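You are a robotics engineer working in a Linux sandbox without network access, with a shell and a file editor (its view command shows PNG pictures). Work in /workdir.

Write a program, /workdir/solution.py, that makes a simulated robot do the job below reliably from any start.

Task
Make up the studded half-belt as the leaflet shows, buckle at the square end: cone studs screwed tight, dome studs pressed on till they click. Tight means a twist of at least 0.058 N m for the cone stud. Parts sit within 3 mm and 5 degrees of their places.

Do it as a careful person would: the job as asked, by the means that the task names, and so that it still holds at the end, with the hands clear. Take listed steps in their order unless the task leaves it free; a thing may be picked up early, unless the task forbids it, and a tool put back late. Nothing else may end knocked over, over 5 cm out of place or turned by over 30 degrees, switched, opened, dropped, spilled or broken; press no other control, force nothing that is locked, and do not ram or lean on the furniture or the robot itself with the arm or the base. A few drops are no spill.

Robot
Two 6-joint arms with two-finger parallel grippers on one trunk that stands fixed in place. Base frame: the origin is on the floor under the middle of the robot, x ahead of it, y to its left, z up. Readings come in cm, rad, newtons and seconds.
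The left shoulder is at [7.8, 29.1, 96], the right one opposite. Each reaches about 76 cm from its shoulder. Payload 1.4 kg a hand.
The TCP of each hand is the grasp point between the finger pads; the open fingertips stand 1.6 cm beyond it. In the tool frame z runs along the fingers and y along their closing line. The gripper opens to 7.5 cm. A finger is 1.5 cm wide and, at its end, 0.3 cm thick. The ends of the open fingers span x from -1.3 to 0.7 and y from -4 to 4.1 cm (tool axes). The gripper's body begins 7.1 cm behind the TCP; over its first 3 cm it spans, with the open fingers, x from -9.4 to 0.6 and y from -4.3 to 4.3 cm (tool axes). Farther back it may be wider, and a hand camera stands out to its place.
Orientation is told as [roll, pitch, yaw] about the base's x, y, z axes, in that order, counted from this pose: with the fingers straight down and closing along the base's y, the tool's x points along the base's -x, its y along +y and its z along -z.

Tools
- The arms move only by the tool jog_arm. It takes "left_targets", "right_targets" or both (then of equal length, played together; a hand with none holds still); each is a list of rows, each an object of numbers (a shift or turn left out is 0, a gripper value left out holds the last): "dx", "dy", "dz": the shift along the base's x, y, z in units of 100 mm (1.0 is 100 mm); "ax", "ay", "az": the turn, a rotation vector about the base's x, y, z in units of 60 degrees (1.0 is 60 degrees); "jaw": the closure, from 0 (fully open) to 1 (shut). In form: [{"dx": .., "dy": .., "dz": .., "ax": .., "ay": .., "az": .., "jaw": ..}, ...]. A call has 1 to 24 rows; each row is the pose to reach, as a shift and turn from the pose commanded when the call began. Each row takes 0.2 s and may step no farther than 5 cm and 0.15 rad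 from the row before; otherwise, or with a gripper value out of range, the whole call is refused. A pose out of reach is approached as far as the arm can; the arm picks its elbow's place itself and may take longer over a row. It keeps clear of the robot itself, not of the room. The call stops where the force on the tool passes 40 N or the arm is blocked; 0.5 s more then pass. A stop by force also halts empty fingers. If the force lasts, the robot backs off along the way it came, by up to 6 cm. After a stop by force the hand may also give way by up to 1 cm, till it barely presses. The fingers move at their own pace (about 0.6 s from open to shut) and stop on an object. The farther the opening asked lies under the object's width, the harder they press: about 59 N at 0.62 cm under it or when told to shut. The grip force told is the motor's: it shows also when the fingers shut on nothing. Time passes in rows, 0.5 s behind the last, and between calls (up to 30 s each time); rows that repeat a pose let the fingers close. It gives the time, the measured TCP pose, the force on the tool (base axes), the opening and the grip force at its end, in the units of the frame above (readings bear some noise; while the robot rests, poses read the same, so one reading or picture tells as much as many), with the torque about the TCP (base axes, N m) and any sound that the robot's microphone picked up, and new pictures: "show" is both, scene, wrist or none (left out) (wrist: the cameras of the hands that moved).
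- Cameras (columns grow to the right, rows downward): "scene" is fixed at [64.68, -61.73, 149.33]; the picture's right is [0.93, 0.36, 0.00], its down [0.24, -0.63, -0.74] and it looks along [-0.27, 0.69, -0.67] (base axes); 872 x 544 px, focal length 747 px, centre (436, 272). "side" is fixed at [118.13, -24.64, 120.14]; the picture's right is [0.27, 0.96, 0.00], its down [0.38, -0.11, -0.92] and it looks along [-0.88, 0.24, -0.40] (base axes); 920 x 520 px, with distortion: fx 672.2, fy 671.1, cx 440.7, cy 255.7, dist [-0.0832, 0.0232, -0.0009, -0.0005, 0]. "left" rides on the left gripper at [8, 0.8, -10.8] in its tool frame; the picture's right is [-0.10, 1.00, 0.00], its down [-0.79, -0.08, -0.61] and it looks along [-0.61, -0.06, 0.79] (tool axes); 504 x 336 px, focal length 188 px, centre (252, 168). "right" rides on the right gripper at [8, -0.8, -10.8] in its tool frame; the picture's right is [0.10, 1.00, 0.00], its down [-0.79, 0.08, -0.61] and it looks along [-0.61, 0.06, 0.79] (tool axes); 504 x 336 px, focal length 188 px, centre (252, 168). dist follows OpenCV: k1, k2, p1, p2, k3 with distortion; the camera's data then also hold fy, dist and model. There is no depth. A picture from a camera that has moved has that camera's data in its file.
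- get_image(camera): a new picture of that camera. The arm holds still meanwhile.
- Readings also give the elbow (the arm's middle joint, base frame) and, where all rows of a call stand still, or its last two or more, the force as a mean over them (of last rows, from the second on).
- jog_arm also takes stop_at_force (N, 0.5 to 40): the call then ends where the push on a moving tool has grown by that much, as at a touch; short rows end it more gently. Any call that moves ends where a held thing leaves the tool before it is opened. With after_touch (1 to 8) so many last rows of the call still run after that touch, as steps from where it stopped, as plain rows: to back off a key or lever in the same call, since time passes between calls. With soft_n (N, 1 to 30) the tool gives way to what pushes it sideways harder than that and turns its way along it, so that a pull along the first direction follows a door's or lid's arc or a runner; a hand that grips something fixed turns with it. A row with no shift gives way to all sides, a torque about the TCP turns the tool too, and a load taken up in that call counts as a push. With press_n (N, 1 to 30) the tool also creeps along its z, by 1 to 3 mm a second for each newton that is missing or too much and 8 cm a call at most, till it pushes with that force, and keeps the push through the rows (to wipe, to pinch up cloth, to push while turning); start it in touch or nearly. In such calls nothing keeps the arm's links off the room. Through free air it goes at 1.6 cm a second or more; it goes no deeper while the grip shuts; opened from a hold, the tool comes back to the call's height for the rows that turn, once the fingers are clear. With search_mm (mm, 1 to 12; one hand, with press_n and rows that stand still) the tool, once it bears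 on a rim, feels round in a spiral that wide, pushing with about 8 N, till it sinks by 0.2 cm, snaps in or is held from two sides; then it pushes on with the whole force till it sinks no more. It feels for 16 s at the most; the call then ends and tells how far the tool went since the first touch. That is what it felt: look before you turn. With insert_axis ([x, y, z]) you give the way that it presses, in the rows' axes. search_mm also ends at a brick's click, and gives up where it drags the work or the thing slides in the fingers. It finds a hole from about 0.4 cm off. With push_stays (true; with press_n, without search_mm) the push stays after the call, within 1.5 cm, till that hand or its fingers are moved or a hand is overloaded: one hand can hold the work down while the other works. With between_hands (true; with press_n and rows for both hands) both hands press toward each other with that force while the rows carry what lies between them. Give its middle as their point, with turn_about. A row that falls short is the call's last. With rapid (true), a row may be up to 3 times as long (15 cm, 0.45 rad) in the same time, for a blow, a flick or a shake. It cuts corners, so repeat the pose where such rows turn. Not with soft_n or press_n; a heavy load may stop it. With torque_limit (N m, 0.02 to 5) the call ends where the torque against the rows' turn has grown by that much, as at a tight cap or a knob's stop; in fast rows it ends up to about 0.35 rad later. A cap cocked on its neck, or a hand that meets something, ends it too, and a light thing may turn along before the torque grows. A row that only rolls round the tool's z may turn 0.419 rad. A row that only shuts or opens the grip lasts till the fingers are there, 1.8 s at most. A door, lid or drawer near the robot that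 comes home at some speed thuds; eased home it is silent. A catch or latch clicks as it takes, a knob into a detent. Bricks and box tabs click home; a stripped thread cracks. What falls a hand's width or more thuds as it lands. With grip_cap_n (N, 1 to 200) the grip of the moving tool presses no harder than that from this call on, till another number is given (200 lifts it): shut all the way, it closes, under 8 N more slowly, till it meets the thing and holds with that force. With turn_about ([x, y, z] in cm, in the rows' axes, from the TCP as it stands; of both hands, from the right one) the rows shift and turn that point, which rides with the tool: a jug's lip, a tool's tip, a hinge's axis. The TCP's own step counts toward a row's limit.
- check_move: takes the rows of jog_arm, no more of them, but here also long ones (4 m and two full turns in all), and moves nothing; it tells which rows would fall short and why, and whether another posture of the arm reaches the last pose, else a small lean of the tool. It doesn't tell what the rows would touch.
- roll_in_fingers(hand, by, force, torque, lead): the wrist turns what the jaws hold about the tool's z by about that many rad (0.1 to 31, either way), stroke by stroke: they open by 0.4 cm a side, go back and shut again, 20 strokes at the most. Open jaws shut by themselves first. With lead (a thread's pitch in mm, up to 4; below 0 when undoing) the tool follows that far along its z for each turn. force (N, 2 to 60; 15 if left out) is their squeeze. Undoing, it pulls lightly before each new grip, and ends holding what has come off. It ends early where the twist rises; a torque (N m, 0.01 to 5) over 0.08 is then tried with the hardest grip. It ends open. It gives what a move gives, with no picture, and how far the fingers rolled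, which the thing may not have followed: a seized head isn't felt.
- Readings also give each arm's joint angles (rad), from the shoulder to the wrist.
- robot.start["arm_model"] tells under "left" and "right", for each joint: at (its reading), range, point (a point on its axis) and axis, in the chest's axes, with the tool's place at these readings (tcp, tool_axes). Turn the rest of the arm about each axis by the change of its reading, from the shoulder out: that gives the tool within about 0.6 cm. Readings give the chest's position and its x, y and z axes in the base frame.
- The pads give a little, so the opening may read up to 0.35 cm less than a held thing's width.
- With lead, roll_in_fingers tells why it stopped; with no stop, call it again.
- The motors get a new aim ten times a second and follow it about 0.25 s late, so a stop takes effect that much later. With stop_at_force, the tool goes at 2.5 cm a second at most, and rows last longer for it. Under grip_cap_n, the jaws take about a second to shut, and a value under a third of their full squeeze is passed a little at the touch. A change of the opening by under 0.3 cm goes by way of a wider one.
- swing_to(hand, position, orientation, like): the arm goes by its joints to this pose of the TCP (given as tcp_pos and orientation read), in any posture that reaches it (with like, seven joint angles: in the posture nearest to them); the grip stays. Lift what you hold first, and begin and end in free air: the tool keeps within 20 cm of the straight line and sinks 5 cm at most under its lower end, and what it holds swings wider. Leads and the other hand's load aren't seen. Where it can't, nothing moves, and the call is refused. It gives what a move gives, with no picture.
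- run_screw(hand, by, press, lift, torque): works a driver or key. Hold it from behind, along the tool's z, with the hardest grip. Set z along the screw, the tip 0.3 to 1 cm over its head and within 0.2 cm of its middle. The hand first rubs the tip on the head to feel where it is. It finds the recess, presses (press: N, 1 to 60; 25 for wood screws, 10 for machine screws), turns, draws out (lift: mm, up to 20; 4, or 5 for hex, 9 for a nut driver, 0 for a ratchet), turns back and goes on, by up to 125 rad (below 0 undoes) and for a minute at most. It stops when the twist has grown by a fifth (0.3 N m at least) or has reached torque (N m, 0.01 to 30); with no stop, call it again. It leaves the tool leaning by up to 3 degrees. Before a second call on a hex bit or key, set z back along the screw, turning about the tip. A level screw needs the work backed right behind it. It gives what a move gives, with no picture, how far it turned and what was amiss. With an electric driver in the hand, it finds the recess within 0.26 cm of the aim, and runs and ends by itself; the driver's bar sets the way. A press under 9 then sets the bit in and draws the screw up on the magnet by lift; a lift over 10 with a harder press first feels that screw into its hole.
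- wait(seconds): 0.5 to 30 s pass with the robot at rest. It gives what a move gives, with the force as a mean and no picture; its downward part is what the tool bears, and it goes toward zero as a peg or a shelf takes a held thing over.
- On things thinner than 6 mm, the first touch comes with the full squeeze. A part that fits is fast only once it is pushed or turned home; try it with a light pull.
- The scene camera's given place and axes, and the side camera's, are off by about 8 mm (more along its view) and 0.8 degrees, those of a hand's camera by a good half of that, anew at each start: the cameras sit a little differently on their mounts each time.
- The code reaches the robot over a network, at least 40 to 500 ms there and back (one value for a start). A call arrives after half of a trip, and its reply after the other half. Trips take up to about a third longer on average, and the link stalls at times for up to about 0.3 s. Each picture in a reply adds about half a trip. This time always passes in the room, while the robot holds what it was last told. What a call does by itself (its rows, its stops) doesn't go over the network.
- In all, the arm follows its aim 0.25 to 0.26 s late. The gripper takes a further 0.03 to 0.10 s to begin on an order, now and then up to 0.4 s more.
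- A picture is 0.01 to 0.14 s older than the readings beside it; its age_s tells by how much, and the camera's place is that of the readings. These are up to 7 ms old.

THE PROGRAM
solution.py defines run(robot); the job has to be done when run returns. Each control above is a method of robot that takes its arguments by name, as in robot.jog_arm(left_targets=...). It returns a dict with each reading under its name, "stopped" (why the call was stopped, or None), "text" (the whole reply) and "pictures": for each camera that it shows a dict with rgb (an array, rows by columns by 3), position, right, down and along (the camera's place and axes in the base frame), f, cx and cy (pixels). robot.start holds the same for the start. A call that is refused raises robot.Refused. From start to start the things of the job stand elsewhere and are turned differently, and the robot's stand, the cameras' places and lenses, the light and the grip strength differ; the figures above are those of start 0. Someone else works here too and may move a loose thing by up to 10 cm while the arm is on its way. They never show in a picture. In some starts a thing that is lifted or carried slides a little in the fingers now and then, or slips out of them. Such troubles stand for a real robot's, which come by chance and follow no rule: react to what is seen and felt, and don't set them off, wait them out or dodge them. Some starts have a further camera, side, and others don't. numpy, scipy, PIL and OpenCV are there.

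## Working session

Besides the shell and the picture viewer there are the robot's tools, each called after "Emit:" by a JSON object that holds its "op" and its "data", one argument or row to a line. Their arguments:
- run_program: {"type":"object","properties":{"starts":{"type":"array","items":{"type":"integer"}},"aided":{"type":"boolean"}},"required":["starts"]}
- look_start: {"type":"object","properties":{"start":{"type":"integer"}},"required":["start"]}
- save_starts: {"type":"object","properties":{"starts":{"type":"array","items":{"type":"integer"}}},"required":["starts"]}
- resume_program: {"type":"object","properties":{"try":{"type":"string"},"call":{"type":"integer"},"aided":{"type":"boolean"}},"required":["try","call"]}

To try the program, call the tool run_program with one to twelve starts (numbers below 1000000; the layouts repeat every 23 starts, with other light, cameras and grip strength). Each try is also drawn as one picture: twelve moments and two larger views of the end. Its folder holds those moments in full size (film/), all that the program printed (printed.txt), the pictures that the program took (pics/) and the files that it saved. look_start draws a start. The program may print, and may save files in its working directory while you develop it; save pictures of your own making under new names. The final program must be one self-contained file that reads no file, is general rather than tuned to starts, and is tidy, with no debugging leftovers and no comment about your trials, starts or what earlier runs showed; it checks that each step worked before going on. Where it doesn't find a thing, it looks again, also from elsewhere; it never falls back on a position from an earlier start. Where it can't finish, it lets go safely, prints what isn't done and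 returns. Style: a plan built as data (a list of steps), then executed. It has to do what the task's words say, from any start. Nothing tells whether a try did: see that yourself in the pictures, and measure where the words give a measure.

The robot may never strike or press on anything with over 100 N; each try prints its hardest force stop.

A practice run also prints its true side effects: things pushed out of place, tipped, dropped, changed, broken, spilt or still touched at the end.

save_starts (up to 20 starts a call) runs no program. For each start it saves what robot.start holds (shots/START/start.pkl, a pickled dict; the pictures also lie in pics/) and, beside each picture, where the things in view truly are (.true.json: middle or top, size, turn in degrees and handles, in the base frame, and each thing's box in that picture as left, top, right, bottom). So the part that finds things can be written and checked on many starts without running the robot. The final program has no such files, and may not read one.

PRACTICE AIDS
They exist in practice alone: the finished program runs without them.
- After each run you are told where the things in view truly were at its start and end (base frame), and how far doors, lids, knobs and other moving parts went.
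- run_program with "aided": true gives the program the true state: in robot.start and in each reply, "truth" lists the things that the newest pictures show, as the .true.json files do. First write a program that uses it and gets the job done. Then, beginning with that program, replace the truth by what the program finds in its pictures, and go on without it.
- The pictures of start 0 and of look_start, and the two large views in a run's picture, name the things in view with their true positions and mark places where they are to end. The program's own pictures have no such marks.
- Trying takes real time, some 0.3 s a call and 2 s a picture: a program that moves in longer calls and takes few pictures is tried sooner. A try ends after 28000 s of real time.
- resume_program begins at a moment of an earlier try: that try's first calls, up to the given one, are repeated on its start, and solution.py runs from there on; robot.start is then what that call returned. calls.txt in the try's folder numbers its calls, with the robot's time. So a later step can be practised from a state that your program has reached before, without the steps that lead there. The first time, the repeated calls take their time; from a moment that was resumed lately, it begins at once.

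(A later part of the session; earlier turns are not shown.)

```bash
cat /tmp/bash_jobs.1000/cd1a065c87fb/stdout | tail -40; cat /tmp/bash_jobs.1000/cd1a065c87fb/stderr | tail; cd /workdir; ls; wc -l src/*.py | tail -80; wc -l tmp/solution_056_final.py
```

```text
2082 lines
060_start311 73 cone stud 116 [-6.43 -8.62  1.  ] -102 [('washer rest', 0.74)] (31, 'left', array([ -0.1 , -15.82,   0.  ]), 31, 'y58/p50/r0', 'y118/p-34/r-20') 250s
060_start312 46 cone stud 115 [12.17 -7.32  0.94] 61 [('mat', 0.67)] (0, 'right', array([11.82, -8.31,  0.  ]), 115, 'y61/p22/r0', 'y60/p22/r0') 62s
060_start313 302 dome stud 91 [ -9.58 -12.11   0.82] 145 [('rosette washer', 0.04), ('washer rest', -0.02)] None 5s
060_start314 186 dome stud 178 [  7.78 -10.22   1.22] 68 [('washer rest', 0.28)] (2, 'right', array([  7.62, -12.  ,   0.  ]), 108, 'y143/p34/r-0', 'y180/p-36/r0') 574s
060_start315 134 dome stud 150 [ 2.49 -6.47  1.15] -121 [('mat', 0.78), ('rosette washer', 0.19), ('washer rest', 0.16)] None 7s
060_start316 150 dome stud 90 [ 5.96 -6.76  0.73] -130 [('rosette washer', 0.65), ('washer rest', 0.06)] (31, 'right', array([  6.33, -12.19,   0.  ]), 108, 'y90/p14/r0', 'y9/p28/r-11') 9s
brief.sh
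dev
last.sh
lg.sh
pics
runs
shots
solution.py
src
start0
tmp
   294 src/arm.py
    10 src/build.py
   241 src/cell.py
    18 src/cmd.py
    26 src/dbg.py
    11 src/dq.py
    11 src/ed.py
    36 src/fit2.py
    16 src/fr.py
   146 src/geom.py
   196 src/grasp.py
    79 src/harness.py
    82 src/job.py
    11 src/ld.py
    20 src/mont.py
    11 src/moved.py
    12 src/off.py
    53 src/rp.py
   201 src/shapes.py
   296 src/skills.py
   218 src/survey.py
    18 src/t1.py
    22 src/t10.py
    14 src/t11.py
    17 src/t12.py
    33 src/t13.py
    20 src/t14.py
    19 src/t15.py
    16 src/t16.py
    24 src/t17.py
    23 src/t18.py
    16 src/t19.py
    24 src/t2.py
    10 src/t20.py
    11 src/t21.py
    25 src/t22.py
    12 src/t23.py
    14 src/t3.py
    15 src/t4.py
    11 src/t5.py
    12 src/t6.py
    25 src/t7.py
    19 src/t8.py
    16 src/t9.py
     7 src/tr.py
   290 src/vis.py
     8 src/x1.py
    31 src/x10.py
    30 src/x11.py
    19 src/x12.py
    18 src/x2.py
    21 src/x3.py
    15 src/x4.py
    11 src/x5.py
    20 src/x6.py
    17 src/x7.py
    11 src/x8.py
     9 src/x9.py
    34 src/xlib.py
     3 src/xp.py
     2 src/xw.py
  2950 total
1861 tmp/solution_056_final.py
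```

```bash
cd /workdir; for f in geom shapes vis survey arm cell grasp skills job; do diff -u tmp/src_ctx11a/$f.py src/$f.py; done
```

```text
--- tmp/src_ctx11a/shapes.py	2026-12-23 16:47:15.197976613 +0000
+++ src/shapes.py	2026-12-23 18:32:19.441786505 +0000
@@ -8,6 +8,7 @@
 OUTER_HOLES = {"buckle tab": 2.1, "ring tab": 2.1, "filler strip": 3.4, "face strap": 11.2}
 BARS, BAR_END = {"tab rest": 3.75, "filler rest": 2.45, "face rest": 9.0}, 3.0
 MAT_TOP, BACKING_TOP, FILLER_TOP, FACE_TOP, WASHER_TOP, REST_TOP = 0.37, 0.78, 1.38, 1.73, 2.02, 1.17
+STUD_MIDDLE = 0.4 * UP  # of the straight part, by which a stud is held
 
 WORK_AREA, SEARCH_AREA = ((-38, -19, -1), (23, 15, 1)), ((-40, -28, -1), (30, 18, 9))
 LEAFLET = Pose([0, 17, 0], rot([60 * DEG, 0, 0]))  # the leaflets lean back behind this pose's xy plane
@@ -80,6 +81,9 @@
         self.solids.append(Solid(np.vstack([circle(r, z, 12) for r, z in profile]) + [x, 0, 0], colour))
         return self
 
+    def underside(self, radius, bore):
+        return self.line(circle(radius, 0, 24), CREASE, 0.12).line(circle(bore, 0, 24)[::-1], RIM, 0.06)
+
     def skin(self):
         """Points all over the shape, for keeping clear of it."""
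         rims = [points[::2] - drop * UP for points, _, thick in self.plates for drop in (0, thick)]
@@ -129,6 +133,7 @@
                         (-7.0, 2.35), (-3.6, 2.3)],
          "ring tab": [(-4.0 - 2.4 * np.sin(a), 2.4 * np.cos(a)) for a in np.linspace(-0.2, np.pi + 0.2, 8)]}
 ROUND = ("rosette washer", "cone stud", "dome stud")
+TOPPLED = {"cone stud": (90, 115), "dome stud": (90, 108, 148, 180)}  # tilts (degrees) at which a fallen stud can lie
 SHAPES = {
     "mat": Shape().plate(-21.48, 21.48, 4.98, 0, MAT_TOP, GREY),
     "backing strap": belt_shape(),
@@ -139,9 +144,10 @@
                    .line(rounded(-12.24, 12.24, 1.65, 0.35, 0.45, 0.45), LIGHT_LINE)
                    .holes(POSTS[2:5], 0.23, 0.35).holes(POSTS[:2] + POSTS[5:], 0.287, 0.35)),
     "rosette washer": Shape().turned([(1.21, 0), (1.21, 0.29)], GILT).holes((0,), 0.272, 0.29),
-    "cone stud": Shape().turned([(0.675, 0), (0.675, 0.84), (0.11, 2.0)], PEWTER).line(circle(0.66, 0.89, 24), CREASE, 0.12),
+    "cone stud": (Shape().turned([(0.675, 0), (0.675, 0.84), (0.11, 2.0)], PEWTER)
+                  .line(circle(0.66, 0.89, 24), CREASE, 0.12).underside(0.675, 0.2)),
     "dome stud": Shape().turned([(0.765, 0)] + [(0.765 * np.cos(a), 0.63 + 0.585 * np.sin(a))
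-                                                for a in np.linspace(0, 1.4, 5)], BRASS),
+                                                for a in np.linspace(0, 1.4, 5)], BRASS).underside(0.765, 0.17),
     **{kind: rest_shape(-bar, bar) for kind, bar in BARS.items()},
     "washer rest": Shape().plate(-4.99, 4.99, 0.79, 0, REST_TOP, WOOD, shade=-0.1),
     "first finger": finger_shape(-1),
@@ -158,12 +164,17 @@
     def __init__(self, kind, pose=Pose()):
         super().__init__(pose.p, pose.R)
         self.kind, self.shape = kind, SHAPES[kind]
-        self.cov, self.match, self.shown, self.covered = np.zeros((6, 6)), 0.0, 0, False
+        self.cov, self.match, self.shown = np.zeros((6, 6)), 0.0, 0
+        self.covered = self.strayed = False
 
     @property
     def corners(self):
         return self.at(np.vstack([solid.corners for solid in self.shape.solids]))
 
+    @property
+    def toppled(self):
+        return self.kind in TOPPLED and self.tilt > 45 * DEG
+
     def distance(self, points):
         """About how far each point is outside the thing."""
         points = self.local(points)
@@ -187,4 +198,4 @@
 
 def flat(shift, turn, thing):
     """The covariance of a thing that can only slide and turn on what it stands on."""
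-    return spread((shift, shift, 0), (0, 0, 0 if thing.kind in ROUND else turn))
+    return spread((shift, shift, 0), (0, 0, 0 if thing.kind in ROUND and not thing.toppled else turn))
--- tmp/src_ctx11a/vis.py	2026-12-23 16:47:15.197573854 +0000
+++ src/vis.py	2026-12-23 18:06:23.451176320 +0000
@@ -257,6 +257,12 @@
     return sum(thing.match * thing.shown for thing in things) / max(sum(thing.shown for thing in things), 1)
 
 
+def evidence(views, thing):
+    """How much some pictures speak for a thing's pose: edge points that they show closely count for it, others against."""
+    sets = [Edges(view, [thing], 1.0).search(1.5) for view in views]
+    return sum((e.weight * np.exp(-2 * e.miss() ** 2) - 0.4).sum() for e in sets)
+
+
 def locate(views, things, unknown, tries, enough=0.65):
     """Fits an unknown pose, anew if the things match poorly; keeps the best fit and gives how well it matches."""
     start, fits = unknown.pose.shifted(), []
--- tmp/src_ctx11a/survey.py	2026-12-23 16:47:15.197507122 +0000
+++ src/survey.py	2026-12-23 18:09:48.757158915 +0000
@@ -112,6 +112,26 @@
                         for height in heights[(other.distance(points) < 0).any(1)]])
 
 
+def tipped(middle, heading, tilt):
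+    """The pose of a stud whose axis leans toward a heading."""
+    return Pose(middle, rot(heading * UP) @ rot([0, tilt, 0])) @ Pose(-STUD_MIDDLE)
+
+
+def fit_toppled(views, thing):
+    """Lays a stud on its side or its head if that fits some pictures clearly better than standing."""
+    middle, standing = thing.at(STUD_MIDDLE), thing.shifted()
+    level = support(thing, views[0].things)
+    fits = [(evidence(views, thing) + 5, thing.match, standing)]
+    for tilt in TOPPLED[thing.kind]:
+        for heading in np.arange(0, 360, 45 if tilt < 180 else 360):
+            thing.move_to(tipped(middle, heading * DEG, tilt * DEG))
+            thing.move_to(thing.shifted((level - thing.corners[:, 2].min()) * UP))
+            match = locate(views, [thing], Unknown(thing, spread((0.3, 0.3, 0.1), (3, 3, 18))), 1)
+            fits.append((evidence(views, thing), match, thing.shifted()))
+    _, thing.match, pose = max(fits, key=lambda fit: fit[0])
+    thing.move_to(pose)
+
+
 def find(view, kind, feet, count=1):
     """Up to count things of a kind that the view shows besides those known, standing at one of some heights."""
     known, found = list(view.things), []
@@ -131,13 +151,12 @@
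                 score = metal[kind] if metal[kind] == max(0.5, *metal.values()) else 0
             if kind in ROUND:
                 score *= max(0, 5 * stands_out(view, thing) - 3.2)
-            sight = (thing.p - view.p) / norm(thing.p - view.p)
-            seen_before = any(other.kind == kind and norm(np.cross(other.p - thing.p, sight)) < 0.8 for other in known)
-            if score and thing.match > 0.45 and not seen_before:
+            if score and thing.match > 0.45:
                 found.append((score + thing.match - min(abs(support(thing, known) - foot), 0.3), thing))
     things = []
     for _, thing in sorted(found, key=lambda f: -f[0]):
-        if all(norm(thing.p - other.p) > 1.2 for other in things):
+        sight = (thing.p - view.p) / norm(thing.p - view.p)
+        if all(norm(np.cross(other.p - thing.p, sight)) > 0.8 for other in known + things if other.kind == kind):
             things.append(thing)
     return things[:count]
 
@@ -183,7 +202,8 @@
 
 
 def find_kit(view, kinds, astray):
-    """Adds to the view the missing parts and the rests under them. Kinds that have gone astray may lie on anything."""
+    """The parts that the view shows besides those known, and their rests. Kinds that have gone astray may lie on anything."""
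+    known = len(view.things)
     for kind in kinds:
         missing, found = KIT[kind] - sum(thing.kind == kind for thing in view.things), []
         if missing == 2 and kind == "rosette washer" and all(thing.kind != "washer rest" for thing in view.things):
@@ -194,4 +214,5 @@
         for thing in found:
             for member in thing.family():
                 member.cov = flat(0.15, 1, member)
-            view.things, thing.riders = view.things + thing.family(), []
+            view.things, thing.riders, thing.strayed = view.things + thing.family(), [], kind in astray
+    return view.things[known:]
--- tmp/src_ctx11a/arm.py	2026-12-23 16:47:15.197668564 +0000
+++ src/arm.py	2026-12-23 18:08:20.031648850 +0000
@@ -155,7 +155,7 @@
         return False
 
     def hold(self, thing, carry):
-        self.held, self.carry = thing, carry
+        self.held, self.carry, thing.strayed = thing, carry, True
         self.tool.riders.append(thing)
 
     def release(self):
--- tmp/src_ctx11a/cell.py	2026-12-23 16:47:15.197689503 +0000
+++ src/cell.py	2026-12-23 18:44:07.248467279 +0000
@@ -10,7 +10,7 @@
         self.robot, self.arms = robot, [Arm(robot, "left"), Arm(robot, "right")]
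         self.mat, self.strap = Thing("mat"), Thing("backing strap")
         self.things, self.scene, self.overviews, self.first_poses = [self.mat, self.strap], None, [], {}
-        self.strap.cov = flat(0.3, 1, self.strap)
+        self.strap.cov, self.mirages = flat(0.3, 1, self.strap), []  # places where a close look showed nothing
 
     def in_sight(self):
         return self.things + [thing for arm in self.arms for thing in [arm.tool] + arm.fingers]
@@ -39,7 +39,7 @@
                 arm.park()
 
     def survey(self, astray=()):
-        """Looks over the bench with the scene camera; forgets what is no longer where it was and finds what is missing."""
+        """Looks over the bench with the scene camera; follows what has slid and finds what is missing."""
         self.make_way()
         picture = self.picture("scene")
         pose = self.scene or find_mat(picture)
@@ -52,12 +52,11 @@
                 arm.take(arm.reply)
         self.scene = view = View(picture, pose, self.things)
         for thing in [thing for thing in self.things if thing not in self.strap.riders]:
-            if follow(view, thing, thing in (self.mat, self.strap)) < 0.45:
-                self.forget(thing)
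-                if thing in self.things:
-                    raise Trouble(f"the {thing.kind} is not to be seen")
-        find_kit(view, KIT, astray)
-        self.things = view.things
+            needed = thing in (self.mat, self.strap)
+            if follow(view, thing, needed) < 0.45 and needed:
+                raise Trouble(f"the {thing.kind} is not to be seen")
+        self.things += [thing for thing in find_kit(view, KIT, astray)
+                        if all(norm(thing.p - place) > 0.3 for place in self.mirages)]
 
     def forget(self, thing):
         if thing in self.things[2:]:
@@ -188,23 +187,27 @@
                 raise Trouble(f"no {kind} is to be found")
             with contextlib.suppress(Trouble):
                 view = self.look(self.hover(np.array(spots.pop(0)), 13))
-                known = len(view.things)
-                find_kit(view, [kind], [kind])
-                self.things += view.things[known:]
+                self.things += find_kit(view, [kind], [kind])
 
     def examine(self, thing, seat):
-        """Measures from two sides how a part lies, which may be in its seat."""
+        """Measures from several sides how a part lies, which may be in its seat."""
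         self.set_riders([rider for rider in self.strap.riders if rider is not thing])
-        thing.cov, fits = flat(0.3, 2, thing), []
-        views = [self.expect(self.hover(thing.p, 6, swing), self.strap, 0.15, 1) for swing in (-25, 25)]
+        thing.cov, place, fits = thing.cov + flat(0.3, 2, thing), thing.p, []
+        swings = (-45, 0, 45) if thing.kind in TOPPLED else (-25, 25)
+        views = [self.expect(self.hover(thing.p, 6, swing), self.strap, 0.15, 1) for swing in swings]
+        if thing.kind in TOPPLED:
+            thing.move_to(tipped(thing.at(STUD_MIDDLE), 0, 0))
         cov = spread(0.3, 0) if thing.kind in ROUND else spread(0.4, (6, 6, 3))
         for guess, doubt in [(thing.shifted(), cov)] + [(self.strap @ seat, cov / 25)] * int(norm(thing.p - self.strap.at(seat.p)) < 2):
             thing.move_to(guess)
             fits.append((locate(views, [thing], Unknown(thing, doubt), 3, 0.85), thing.shifted()))
-        match, pose = max(fits, key=lambda fit: fit[0])
+        thing.match, pose = max(fits, key=lambda fit: fit[0])
         thing.move_to(pose)
+        if thing.kind in TOPPLED and not self.sits(thing, seat, 1.0):
+            fit_toppled(views, thing)
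         say('    examined', [round(fit[0], 2) for fit in fits], thing.p, thing.tilt / DEG, truth(self, thing))
-        if match < 0.42 and max(tinted(view, thing) for view in views) < 0.75:
+        if thing.match < 0.42 and max(tinted(view, thing) for view in views) < 0.75:
+            self.mirages.append(place)
             raise Trouble(f"the {thing.kind} is not where it should be", thing)
         level = support(thing, self.things)
         if thing.tilt < 3 * DEG and abs(thing.p[2] - level) < 0.2:
--- tmp/src_ctx11a/grasp.py	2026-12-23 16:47:15.197859102 +0000
+++ src/grasp.py	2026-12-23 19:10:07.588321228 +0000
@@ -59,16 +59,18 @@
 class Site:
     """A place where a part is taken or left."""
 
-    def __init__(self, bench, thing, pose):
+    def __init__(self, bench, thing, pose, choices=()):
         count = 24 if thing.kind in ROUND else 1 if thing.kind in WIRES else 2
-        self.poses = [pose @ Pose(R=rot(2 * np.pi * i / count * UP)) for i in range(count)]
+        self.poses = choices or [pose @ Pose(R=rot(2 * np.pi * i / count * UP)) for i in range(count)]
         self.near = [other for other in bench.things if other is not thing and other.distance(pose.p) < 20]
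         self.skin, self.known = np.vstack([other.at(other.shape.skin()) for other in self.near + [bench.mat]]), {}
 
     def gap(self, parts):
         corners = np.vstack([part.corners for part in parts])
+        if (height := corners[:, 2].min()) < 0:
+            return height
         skin = self.skin[((self.skin > corners.min(0) - 1.2) & (self.skin < corners.max(0) + 1.2)).all(1)]
-        return min([part.distance(skin).min() for part in parts if len(skin)] + [corners[:, 2].min()]
+        return min([part.distance(skin).min() for part in parts if len(skin)] + [height]
                    + [thing.distance(corners).min() for thing in self.near])
 
     def crowding(self, arm, pose, grip):
@@ -79,6 +81,9 @@
         beside = self.gap([Thing(finger.kind, finger.shifted(0.4 * UP)) for finger in fingers])
         return 8 * max(0, 1 - body / 1.2) ** 2 + 8 * max(0, 1 - beside / 0.45) ** 2
 
+    def is_easy(self, arm, pose, grip):
+        return arm.strain(pose) < 4 and self.crowding(arm, pose, grip) < 2
+
     def stance(self, arm, grip):
         """The cost and the one among the part's alike poses at which an arm best holds it here with a grip."""
         if (arm, grip) not in self.known:
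@@ -143,14 +148,47 @@
     return best
 
 
+def fallen_grip(kind, tilt, pitch, yaw):
+    """A grip on a stud that lies at a tilt: squarely across its axis or, as a makeshift, at another yaw."""
+    lying = tipped((0, 0, 0), 0, tilt)
+    if yaw % 180:
+        low, high = (pick(lying.at(SHAPES[kind].solids[0].corners) @ rot(yaw * DEG * UP), 0) for pick in (np.min, np.max))
+        grip = Grip(rot(yaw * DEG * UP) @ [*(low + high)[:2] / 2, 0.2], high[1] - low[1], 0.65, pitch, 0, yaw, 25)
+    else:
+        grip = Grip(0.2 * UP, PINCH[kind][0], 0.65, pitch, 0, yaw)
+    grip.move_to(lying.inverse() @ grip)
+    grip.point = lying.local(grip.point)
+    return grip
+
+
+def plan_tipping(bench, thing):
+    """A way to set a fallen stud upright on a free spot, or else to lay it where the hand has room to do that."""
+    kind, middle, limit, best = thing.kind, thing.at(STUD_MIDDLE), 100, None
+    source = Site(bench, thing, thing, [tipped(middle, bearing(thing.R[:, 2]) + angle * DEG, thing.tilt)
+                                        for angle in range(0, 360, 15 if thing.tilt > 170 * DEG else 360)])
+    ways = [fallen_grip(kind, thing.tilt, pitch, yaw) for yaw in range(0, 360, 20) for pitch in range(-38, 51, 4)]
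+    ways.sort(key=lambda grip: grip.cost)
+    aims = [(tilt / 4, tilt) for tilt in (6, 14, 23, 31)] + [(25 + abs(tilt - 110) / 4, tilt) for tilt in TOPPLED[kind]]
+    spots = itertools.islice(free_spots(bench, thing, middle, [0]), 0, 35, 7)
+    for (cost, tilt), spot in itertools.product(sorted(aims), spots):
+        if cost > limit - 3:
+            break
+        site = Site(bench, thing, spot, [tipped(spot.p + UP, angle * DEG, tilt * DEG) for angle in range(0, 360, 15)])
+        if tilt in TOPPLED[kind]:
+            onward = fallen_grip(kind, tilt * DEG, 46, 0)
+            site.poses = [pose for pose in site.poses if any(site.is_easy(arm, pose @ onward, onward) for arm in bench.arms)]
+        if carry := site.poses and plan_carry(bench, source, site, ways, limit - cost):
+            limit, best = carry.cost + cost, carry._replace(end=Pose(carry.end.p * [1, 1, 0], carry.end.R))
+    return best
+
+
 def plan_strokes(bench, thing, centre):
     """The arm, the grip and the first and last bearing for the longest easy clockwise stroke about an upright stud."""
     site, worth, best = Site(bench, thing, Pose(centre)), -np.inf, None
     for arm, pitch in itertools.product(bench.arms, range(14, 51, 4)):
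         yaws = arm.heading(centre) + np.arange(80, -81, -5) * DEG
         grip = Grip([0, 0, 0.7], PINCH[thing.kind][0], 0.55, pitch)
-        tools = [Pose(centre, rot(yaw * UP)) @ grip for yaw in yaws]
-        easy = [arm.strain(tool) < 4 and site.crowding(arm, tool, grip) < 2 for tool in tools]
+        easy = [site.is_easy(arm, Pose(centre, rot(yaw * UP)) @ grip, grip) for yaw in yaws]
         for fine, run in itertools.groupby(zip(easy, yaws), lambda pair: pair[0]):
             run = [yaw for _, yaw in run]
             if fine and len(run) > 4 and len(run) - 2 * grip.cost > worth:
--- tmp/src_ctx11a/skills.py	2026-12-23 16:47:15.197738458 +0000
+++ src/skills.py	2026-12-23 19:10:07.588572797 +0000
@@ -42,7 +42,7 @@
         arm.along(edge_arc(arm, thing, grip, 0, grip.slope - 0.8 / grip.span))
         thing.move_to(thing @ grip.raised(grip.slope))
     close_on(arm, thing, grip, CARRY_GRIP)
-    middle = thing.at([grip.point[0], 0, PINCH[thing.kind][1] / 2])
+    middle = thing.at(grip.point if thing.toppled else [grip.point[0], 0, PINCH[thing.kind][1] / 2])
     thing.move_to(thing.shifted(-arm.tool.local(middle)[1] * arm.tool.R[:, 1]))
     arm.hold(thing, carry)
     arm.slide(1.2 * UP, 0.5)
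@@ -72,7 +72,20 @@
         arm.along(edge_arc(arm, thing, grip, grip.slope - 0.8 / grip.span, np.arcsin(REST_TOP / grip.span)))
         arm.slide(-2 * thing.R @ grip.inward, 0.4)
     arm.slide(3 * UP, show="wrist")
-    bench.expect(arm, thing)
+    bench.look(arm)
+
+
+def stand_up(bench, thing, seat):
+    """Sets a fallen stud on its foot, which may take several turns of the hand."""
+    for _ in range(4):
+        if not (carry := thing.toppled and plan_tipping(bench, thing)):
+            break
+        say('   tipping', thing.tilt / DEG, carry.end.tilt / DEG)
+        take_up(bench, thing, carry)
+        set_down(bench, carry)
+        bench.examine(thing, seat)
+    if thing.toppled:
+        raise Trouble(f"the {thing.kind} could not be stood up")
 
 
 def draw_near(bench, thing, rest, pull):
@@ -164,6 +177,7 @@
 
 def put_on(bench, thing, seat):
     """Fetches a part and puts it on its posts."""
+    stand_up(bench, thing, seat)
     kind, carry = thing.kind, make_reachable(bench, thing, seat)
     if not carry:
         raise Trouble(f"no hand can take the {kind} to its place")
--- tmp/src_ctx11a/job.py	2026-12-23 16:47:15.197836950 +0000
+++ src/job.py	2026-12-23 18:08:20.030534516 +0000
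@@ -20,7 +20,7 @@
 def carry_out(bench, step, again):
     seat = Pose([step.x, 0, step.z], rot(step.yaw * UP))
     thing = bench.choose(step.part, seat)
-    if not (again and is_on(bench, thing, seat)):
+    if not ((again or thing.strayed) and is_on(bench, thing, seat)):
         put_on(bench, thing, seat)
     if step.screwed:
         screw_tight(bench, thing, seat)
```

```bash
cd /workdir/src; cat grasp.py; cat x12.py; cat t23.py
```

```text
from cell import *

# ---------------------------------------------------------------- choosing a hand and a grip

# Of each part: its width, the height of its sides, how far down them the fingertips may reach, and where along it
PINCH = {"buckle tab": (3.62, 0.6, (0.8, 0.53), (-1.2, -2.8, 0.6, 2.4)), "ring tab": (3.62, 0.6, (0.8, 0.53), (-0.7, -2.4, 1.0, 2.7)),
         "filler strip": (3.68, 0.6, (0.8, 0.53), (0.0, -0.8, -2.4, 2.4, -4.1)), "face strap": (4.0, 0.35, (0.65, 0.3), (0.0, -1.5, 3.0)),
         "rosette washer": (2.55, 0.29, (0.55, 0.25), (0.0,)), "cone stud": (1.37, 0.75, (0.6,), (0.0,)),
         "dome stud": (1.53, 0.63, (0.48,), (0.0,))}
PAD_OUTLINE = trace([(0.7, 0, -1.3), (0.66, 0, FINGERTIP), (-0.49, 0, FINGERTIP), (-2.8, 0, -1.3)], 0.02)[0]
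Carry = namedtuple("Carry", "cost arm grip start end")


class Grip(Pose):
    """The tool's pose in the frame of a part that lies between its fingertips, depth cm from their leading corner."""

    def __init__(self, point, width, depth, pitch, roll=0, yaw=0, cost=0.0):
        pad = PAD_OUTLINE @ tool_axes(0, pitch * DEG).T
        tip = pad[pad[:, 2] < pad[:, 2].min() + depth]
        pinch = np.array([(tip[:, 0].min() + tip[:, 0].max()) / 2, 0, tip[:, 2].max()]) @ tool_axes(0, pitch * DEG)
        axes = tool_axes(yaw * DEG, pitch * DEG, roll * DEG)
        super().__init__(point - axes @ pinch, axes)
        self.point, self.width, self.opening = np.array(point, float), width, width + 1.2
        self.cost = cost + ((pitch - 10) / 25) ** 2 + max(0, pitch - 46) / 2


class Scoop(Grip):
    """The farthest reaching way to take the filler: the hand lies on its side, one finger under the part's edge."""

    def __init__(self, pitch, roll, yaw, along):
        self.inward = rot(yaw * DEG * UP)[:, 1] * np.sign(roll)
        self.span, self.slope = np.ptp(SHAPES["filler strip"].solids[0].corners @ self.inward), (90 - abs(roll)) * DEG
        middle = 1.1 * (np.sin(self.slope) * self.inward + np.cos(self.slope) * UP)
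        point = middle - self.span / 2 * self.inward + along * np.cross(UP, self.inward)
        super().__init__(point, 0.6, 1.2, pitch, roll, yaw, 20 * self.slope ** 2 + 0.2 * self.span)
        self.opening = 2.2

    def raised(self, angle):
        """The part's pose when its near edge is raised by an angle."""
        return Pose().turned(angle * np.cross(UP, self.inward), self.span / 2 * self.inward)


@functools.cache
def grips(kind, scoops=False):
    """The ways to hold a part, the best first."""
    width, height, depths, places = PINCH[kind]
    slants = [(0, depth, 8 * (depths[0] - depth)) for depth in depths]
    if kind not in ROUND:
        slants += [(roll, max(depths[0], 0.33 + width / 2 * abs(roll) * DEG), 1 + (roll / 8) ** 2)
                   for roll in (-18, -14, -11, -6, 6, 11, 14, 18)]
    ways = itertools.product(slants, range(-30, 51, 4), (0, 180) if kind in WIRES else (0,), places)
    found = [Grip([along, 0, height], width, depth, pitch, roll, yaw, cost + abs(along - places[0]))
             for (roll, depth, cost), pitch, yaw, along in ways]
    if scoops and kind == "filler strip":
        found += [Scoop(*way) for way in itertools.product(range(-20, 41, 10), (-60, -54, 54, 60), (0, 90), (-0.4, 0, 0.4))]
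    return sorted(found, key=lambda grip: grip.cost)


class Site:
    """A place where a part is taken or left."""

    def __init__(self, bench, thing, pose, choices=()):
        count = 24 if thing.kind in ROUND else 1 if thing.kind in WIRES else 2
        self.poses = choices or [pose @ Pose(R=rot(2 * np.pi * i / count * UP)) for i in range(count)]
        self.near = [other for other in bench.things if other is not thing and other.distance(pose.p) < 20]
        self.skin, self.known = np.vstack([other.at(other.shape.skin()) for other in self.near + [bench.mat]]), {}

    def gap(self, parts):
        corners = np.vstack([part.corners for part in parts])
        if (height := corners[:, 2].min()) < 0:
            return height
        skin = self.skin[((self.skin > corners.min(0) - 1.2) & (self.skin < corners.max(0) + 1.2)).all(1)]
        return min([part.distance(skin).min() for part in parts if len(skin)] + [height]
                   + [thing.distance(corners).min() for thing in self.near])

    def crowding(self, arm, pose, grip):
        """What it costs that the hand comes close to the bench or to things."""
        hand, camera, *fingers = hand_things(pose, grip.width, arm.mount) + hand_things(pose, grip.opening, arm.mount)[2:]
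        if (body := self.gap([hand, camera])) < 0.3 or self.gap(fingers) < 0.01:
            return np.inf
        beside = self.gap([Thing(finger.kind, finger.shifted(0.4 * UP)) for finger in fingers])
        return 8 * max(0, 1 - body / 1.2) ** 2 + 8 * max(0, 1 - beside / 0.45) ** 2

    def is_easy(self, arm, pose, grip):
        return arm.strain(pose) < 4 and self.crowding(arm, pose, grip) < 2

    def stance(self, arm, grip):
        """The cost and the one among the part's alike poses at which an arm best holds it here with a grip."""
        if (arm, grip) not in self.known:
            lift = (REST_TOP - self.poses[0].p[2]) * UP * isinstance(grip, Scoop)
            tools, best = [pose.shifted(lift) @ grip for pose in self.poses], (np.inf, None)
            for cost, i in sorted((arm.strain(tool), i) for i, tool in enumerate(tools)):
                if cost < best[0] and (cost := cost + self.crowding(arm, tools[i], grip)) < best[0]:
                    best = (cost, self.poses[i])
            self.known[arm, grip] = best
        return self.known[arm, grip]


def plan_carry(bench, source, target, ways, limit=np.inf):
    """The easiest way to take a part from one site to another, if there is one that costs under a limit."""
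    best = None
    for grip, arm in itertools.product(ways, bench.arms):
        if grip.cost < limit and (cost := grip.cost + source.stance(arm, grip)[0]) < limit:
            if (cost := cost + target.stance(arm, grip)[0]) < limit:
                limit, best = cost, Carry(cost, arm, grip, source.stance(arm, grip)[1], target.stance(arm, grip)[1])
    return best


def free_spots(bench, thing, near, yaws):
    """Poses at which a part would lie on the bare bench with room around it, the nearest to a point first."""
    low, high = (pick(thing.local(thing.corners), 0) for pick in (np.min, np.max))
    outline = np.stack(np.meshgrid(*(np.linspace(low[i] - 1.0, high[i] + 1.0, int(high[i] - low[i]) + 4) for i in (0, 1)), [0.2]), -1).reshape(-1, 3)
    grid = np.array(list(itertools.product(range(-30, 31, 2), range(-26, 21, 2), [0])))
    grid = grid[bench.arms[0].base.local(grid)[:, 0] > 30]
    for point, yaw in itertools.product(grid[np.argsort(norm(grid - near))], yaws):
        spot = Pose(point, rot(yaw * UP))
        points = spot.at(outline)
        if (np.clip(points, *WORK_AREA) == points).all() and bench.room(points, thing) > 0.2 and bench.bare(points):
            yield spot


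def plan_relay(bench, thing, source, target, limit):
    """A way to take a part to a free spot from which it is easily taken on, if both cost under a limit."""
    best, between = None, np.mean([arm.root for arm in bench.arms], 0) * 0.2
    for spot in itertools.islice(free_spots(bench, thing, between, np.arange(8) * np.pi / 4), 0, 60, 3):
        site = Site(bench, thing, spot)
        first = plan_carry(bench, source, site, grips(thing.kind, True), limit)
        onward = first and plan_carry(bench, target, site, grips(thing.kind), limit - first.cost)
        if onward:
            limit, best = first.cost + onward.cost, first
    return best


def plan_pull(bench, thing, target, limit):
    """A way to swing the rest under a part toward the robot by the end of a bar, if that and the carry cost under a limit."""
    best, rests = None, [rest for rest in bench.things if rest.kind in BARS and norm(rest.p - thing.p) < 3]
    for rest, end, angle in itertools.product(rests, (-1, 1), (7 * DEG, 10 * DEG, 14 * DEG)):
        bar, near = end * BARS[rest.kind], np.sign(rest.local(bench.arms[0].base.p)[1])
        swung = rest.turned(near * end * angle * UP, rest.at([-bar, 0, 0]))
        moved, first = Thing(thing.kind, swung @ rest.inverse() @ thing), bench.first_poses.setdefault(thing.kind, rest.shifted())
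        skin = np.vstack([swung.at(rest.shape.skin()), moved.at(thing.shape.skin())])
        if norm(swung.p - first.p) < 4 and abs(np.sin(swung.yaw - first.yaw)) < 0.35 and bench.room(skin, rest, thing) > 0.3:
            ways = [Grip([bar, near * (BAR_END + 0.1), REST_TOP], 1.2, 0.85, pitch, 0, -90 * near) for pitch in range(26, 51, 4)]
            pull = plan_carry(bench, Site(bench, rest, rest), Site(bench, rest, swung), ways, limit - 10 * angle)
            onward = pull and plan_carry(bench, Site(bench, thing, moved), target, grips(thing.kind), limit - 10 * angle - pull.cost)
            if onward:
                limit, best = pull.cost + onward.cost + 10 * angle, (rest, pull)
    return best


def fallen_grip(kind, tilt, pitch, yaw):
    """A grip on a stud that lies at a tilt: squarely across its axis or, as a makeshift, at another yaw."""
    lying = tipped((0, 0, 0), 0, tilt)
    if yaw % 180:
        low, high = (pick(lying.at(SHAPES[kind].solids[0].corners) @ rot(yaw * DEG * UP), 0) for pick in (np.min, np.max))
        grip = Grip(rot(yaw * DEG * UP) @ [*(low + high)[:2] / 2, 0.2], high[1] - low[1], 0.65, pitch, 0, yaw, 25)
    else:
        grip = Grip(0.2 * UP, PINCH[kind][0], 0.65, pitch, 0, yaw)
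    grip.move_to(lying.inverse() @ grip)
    grip.point = lying.local(grip.point)
    return grip


def plan_tipping(bench, thing):
    """A way to set a fallen stud upright on a free spot, or else to lay it where the hand has room to do that."""
    kind, middle, limit, best = thing.kind, thing.at(STUD_MIDDLE), 100, None
    source = Site(bench, thing, thing, [tipped(middle, bearing(thing.R[:, 2]) + angle * DEG, thing.tilt)
                                        for angle in range(0, 360, 15 if thing.tilt > 170 * DEG else 360)])
    ways = [fallen_grip(kind, thing.tilt, pitch, yaw) for yaw in range(0, 360, 20) for pitch in range(-38, 51, 4)]
    ways.sort(key=lambda grip: grip.cost)
    aims = [(tilt / 4, tilt) for tilt in (6, 14, 23, 31)] + [(25 + abs(tilt - 110) / 4, tilt) for tilt in TOPPLED[kind]]
    spots = itertools.islice(free_spots(bench, thing, middle, [0]), 0, 35, 7)
    for (cost, tilt), spot in itertools.product(sorted(aims), spots):
        if cost > limit - 3:
            break
        site = Site(bench, thing, spot, [tipped(spot.p + UP, angle * DEG, tilt * DEG) for angle in range(0, 360, 15)])
        if tilt in TOPPLED[kind]:
            onward = fallen_grip(kind, tilt * DEG, 46, 0)
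            site.poses = [pose for pose in site.poses if any(site.is_easy(arm, pose @ onward, onward) for arm in bench.arms)]
        if carry := site.poses and plan_carry(bench, source, site, ways, limit - cost):
            limit, best = carry.cost + cost, carry._replace(end=Pose(carry.end.p * [1, 1, 0], carry.end.R))
    return best


def plan_strokes(bench, thing, centre):
    """The arm, the grip and the first and last bearing for the longest easy clockwise stroke about an upright stud."""
    site, worth, best = Site(bench, thing, Pose(centre)), -np.inf, None
    for arm, pitch in itertools.product(bench.arms, range(14, 51, 4)):
        yaws = arm.heading(centre) + np.arange(80, -81, -5) * DEG
        grip = Grip([0, 0, 0.7], PINCH[thing.kind][0], 0.55, pitch)
        easy = [site.is_easy(arm, Pose(centre, rot(yaw * UP)) @ grip, grip) for yaw in yaws]
        for fine, run in itertools.groupby(zip(easy, yaws), lambda pair: pair[0]):
            run = [yaw for _, yaw in run]
            if fine and len(run) > 4 and len(run) - 2 * grip.cost > worth:
                worth, best = len(run) - 2 * grip.cost, (arm, grip, run[0], run[-1])
    return best
def screw_tight(*a): pass
_put_on = put_on; DONE = set()
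def put_on(b, t, seat):
    if seat.p[0] not in DONE:
        DONE.add(seat.p[0]); site = Site(b, t, t); ways = sorted(grips(t.kind), key=lambda g: g.R[0, 2])
        c = not t.toppled and (plan_carry(b, site, site, ways[:3]) or plan_carry(b, site, site, ways[:6]))
        if c:
            arm = c.arm; p = t.p.copy(); take_up(b, t, c)
            rng = np.random.default_rng(b.robot.n + int(abs(p[0]) * 100)); p = p + rng.uniform(0, 0.95) * (seat.p - p)
            site = Site(b, t, Pose(p))
            for k in range(30):
                goal = Pose(p + (1.5 + 0.1 * k) * UP, rot((arm.heading(p) + rng.uniform(-1.7, 1.7)) * UP)) @ ways[-1]
                if arm.strain(goal) < 4 and site.crowding(arm, goal, c.grip) < 3: break
            arm.travel(goal); arm.set_jaws(4.0); arm.release(); arm.slide(2 * UP, show='wrist')
            say('DROPPED', t.kind, p, truth(b, t))
            raise Trouble('let go', t)
    _put_on(b, t, seat)
def run(robot):
    whole(robot, globals().get('CK'), globals().get('STEPS'))
from rp import *
import time,sys
G=code(); globals().update({k:G[k] for k in 'Thing Pose plan_tipping tipped DEG bearing norm UP Rotation DOWN'.split()})
def pr(R): y,r,p=Rotation.from_matrix(R@DOWN).as_euler('ZXY')/DEG; return f'y{y:.0f}/p{-p:.0f}/r{r:.0f}'
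for a in sys.argv[1:]:
    d=f'/workdir/runs/{a}'; seen=[]
    for ck in sorted(int(f[:-4]) for f in os.listdir(d+'/ck')):
        b,_=snap(G,ck,f'{d}/ck/{ck}.pkl')
        for t in b.things:
            if t.toppled and all(norm(t.p-p)>1 for p in seen):
                seen.append(t.p); t0=time.time(); c=plan_tipping(b,t)
                print(a,ck,t.kind,round(t.tilt/DEG),t.p,round(bearing(t.R[:,2])/DEG),[(o.kind,round(float(o.distance(t.corners).min()),2)) for o in b.things if o is not t and o.distance(t.corners).min()<1],c and (round(c.cost),c.arm.name,c.end.p,round(c.end.tilt/DEG),pr((c.start@c.grip).R),pr((c.end@c.grip).R)),f'{time.time()-t0:.0f}s')
```

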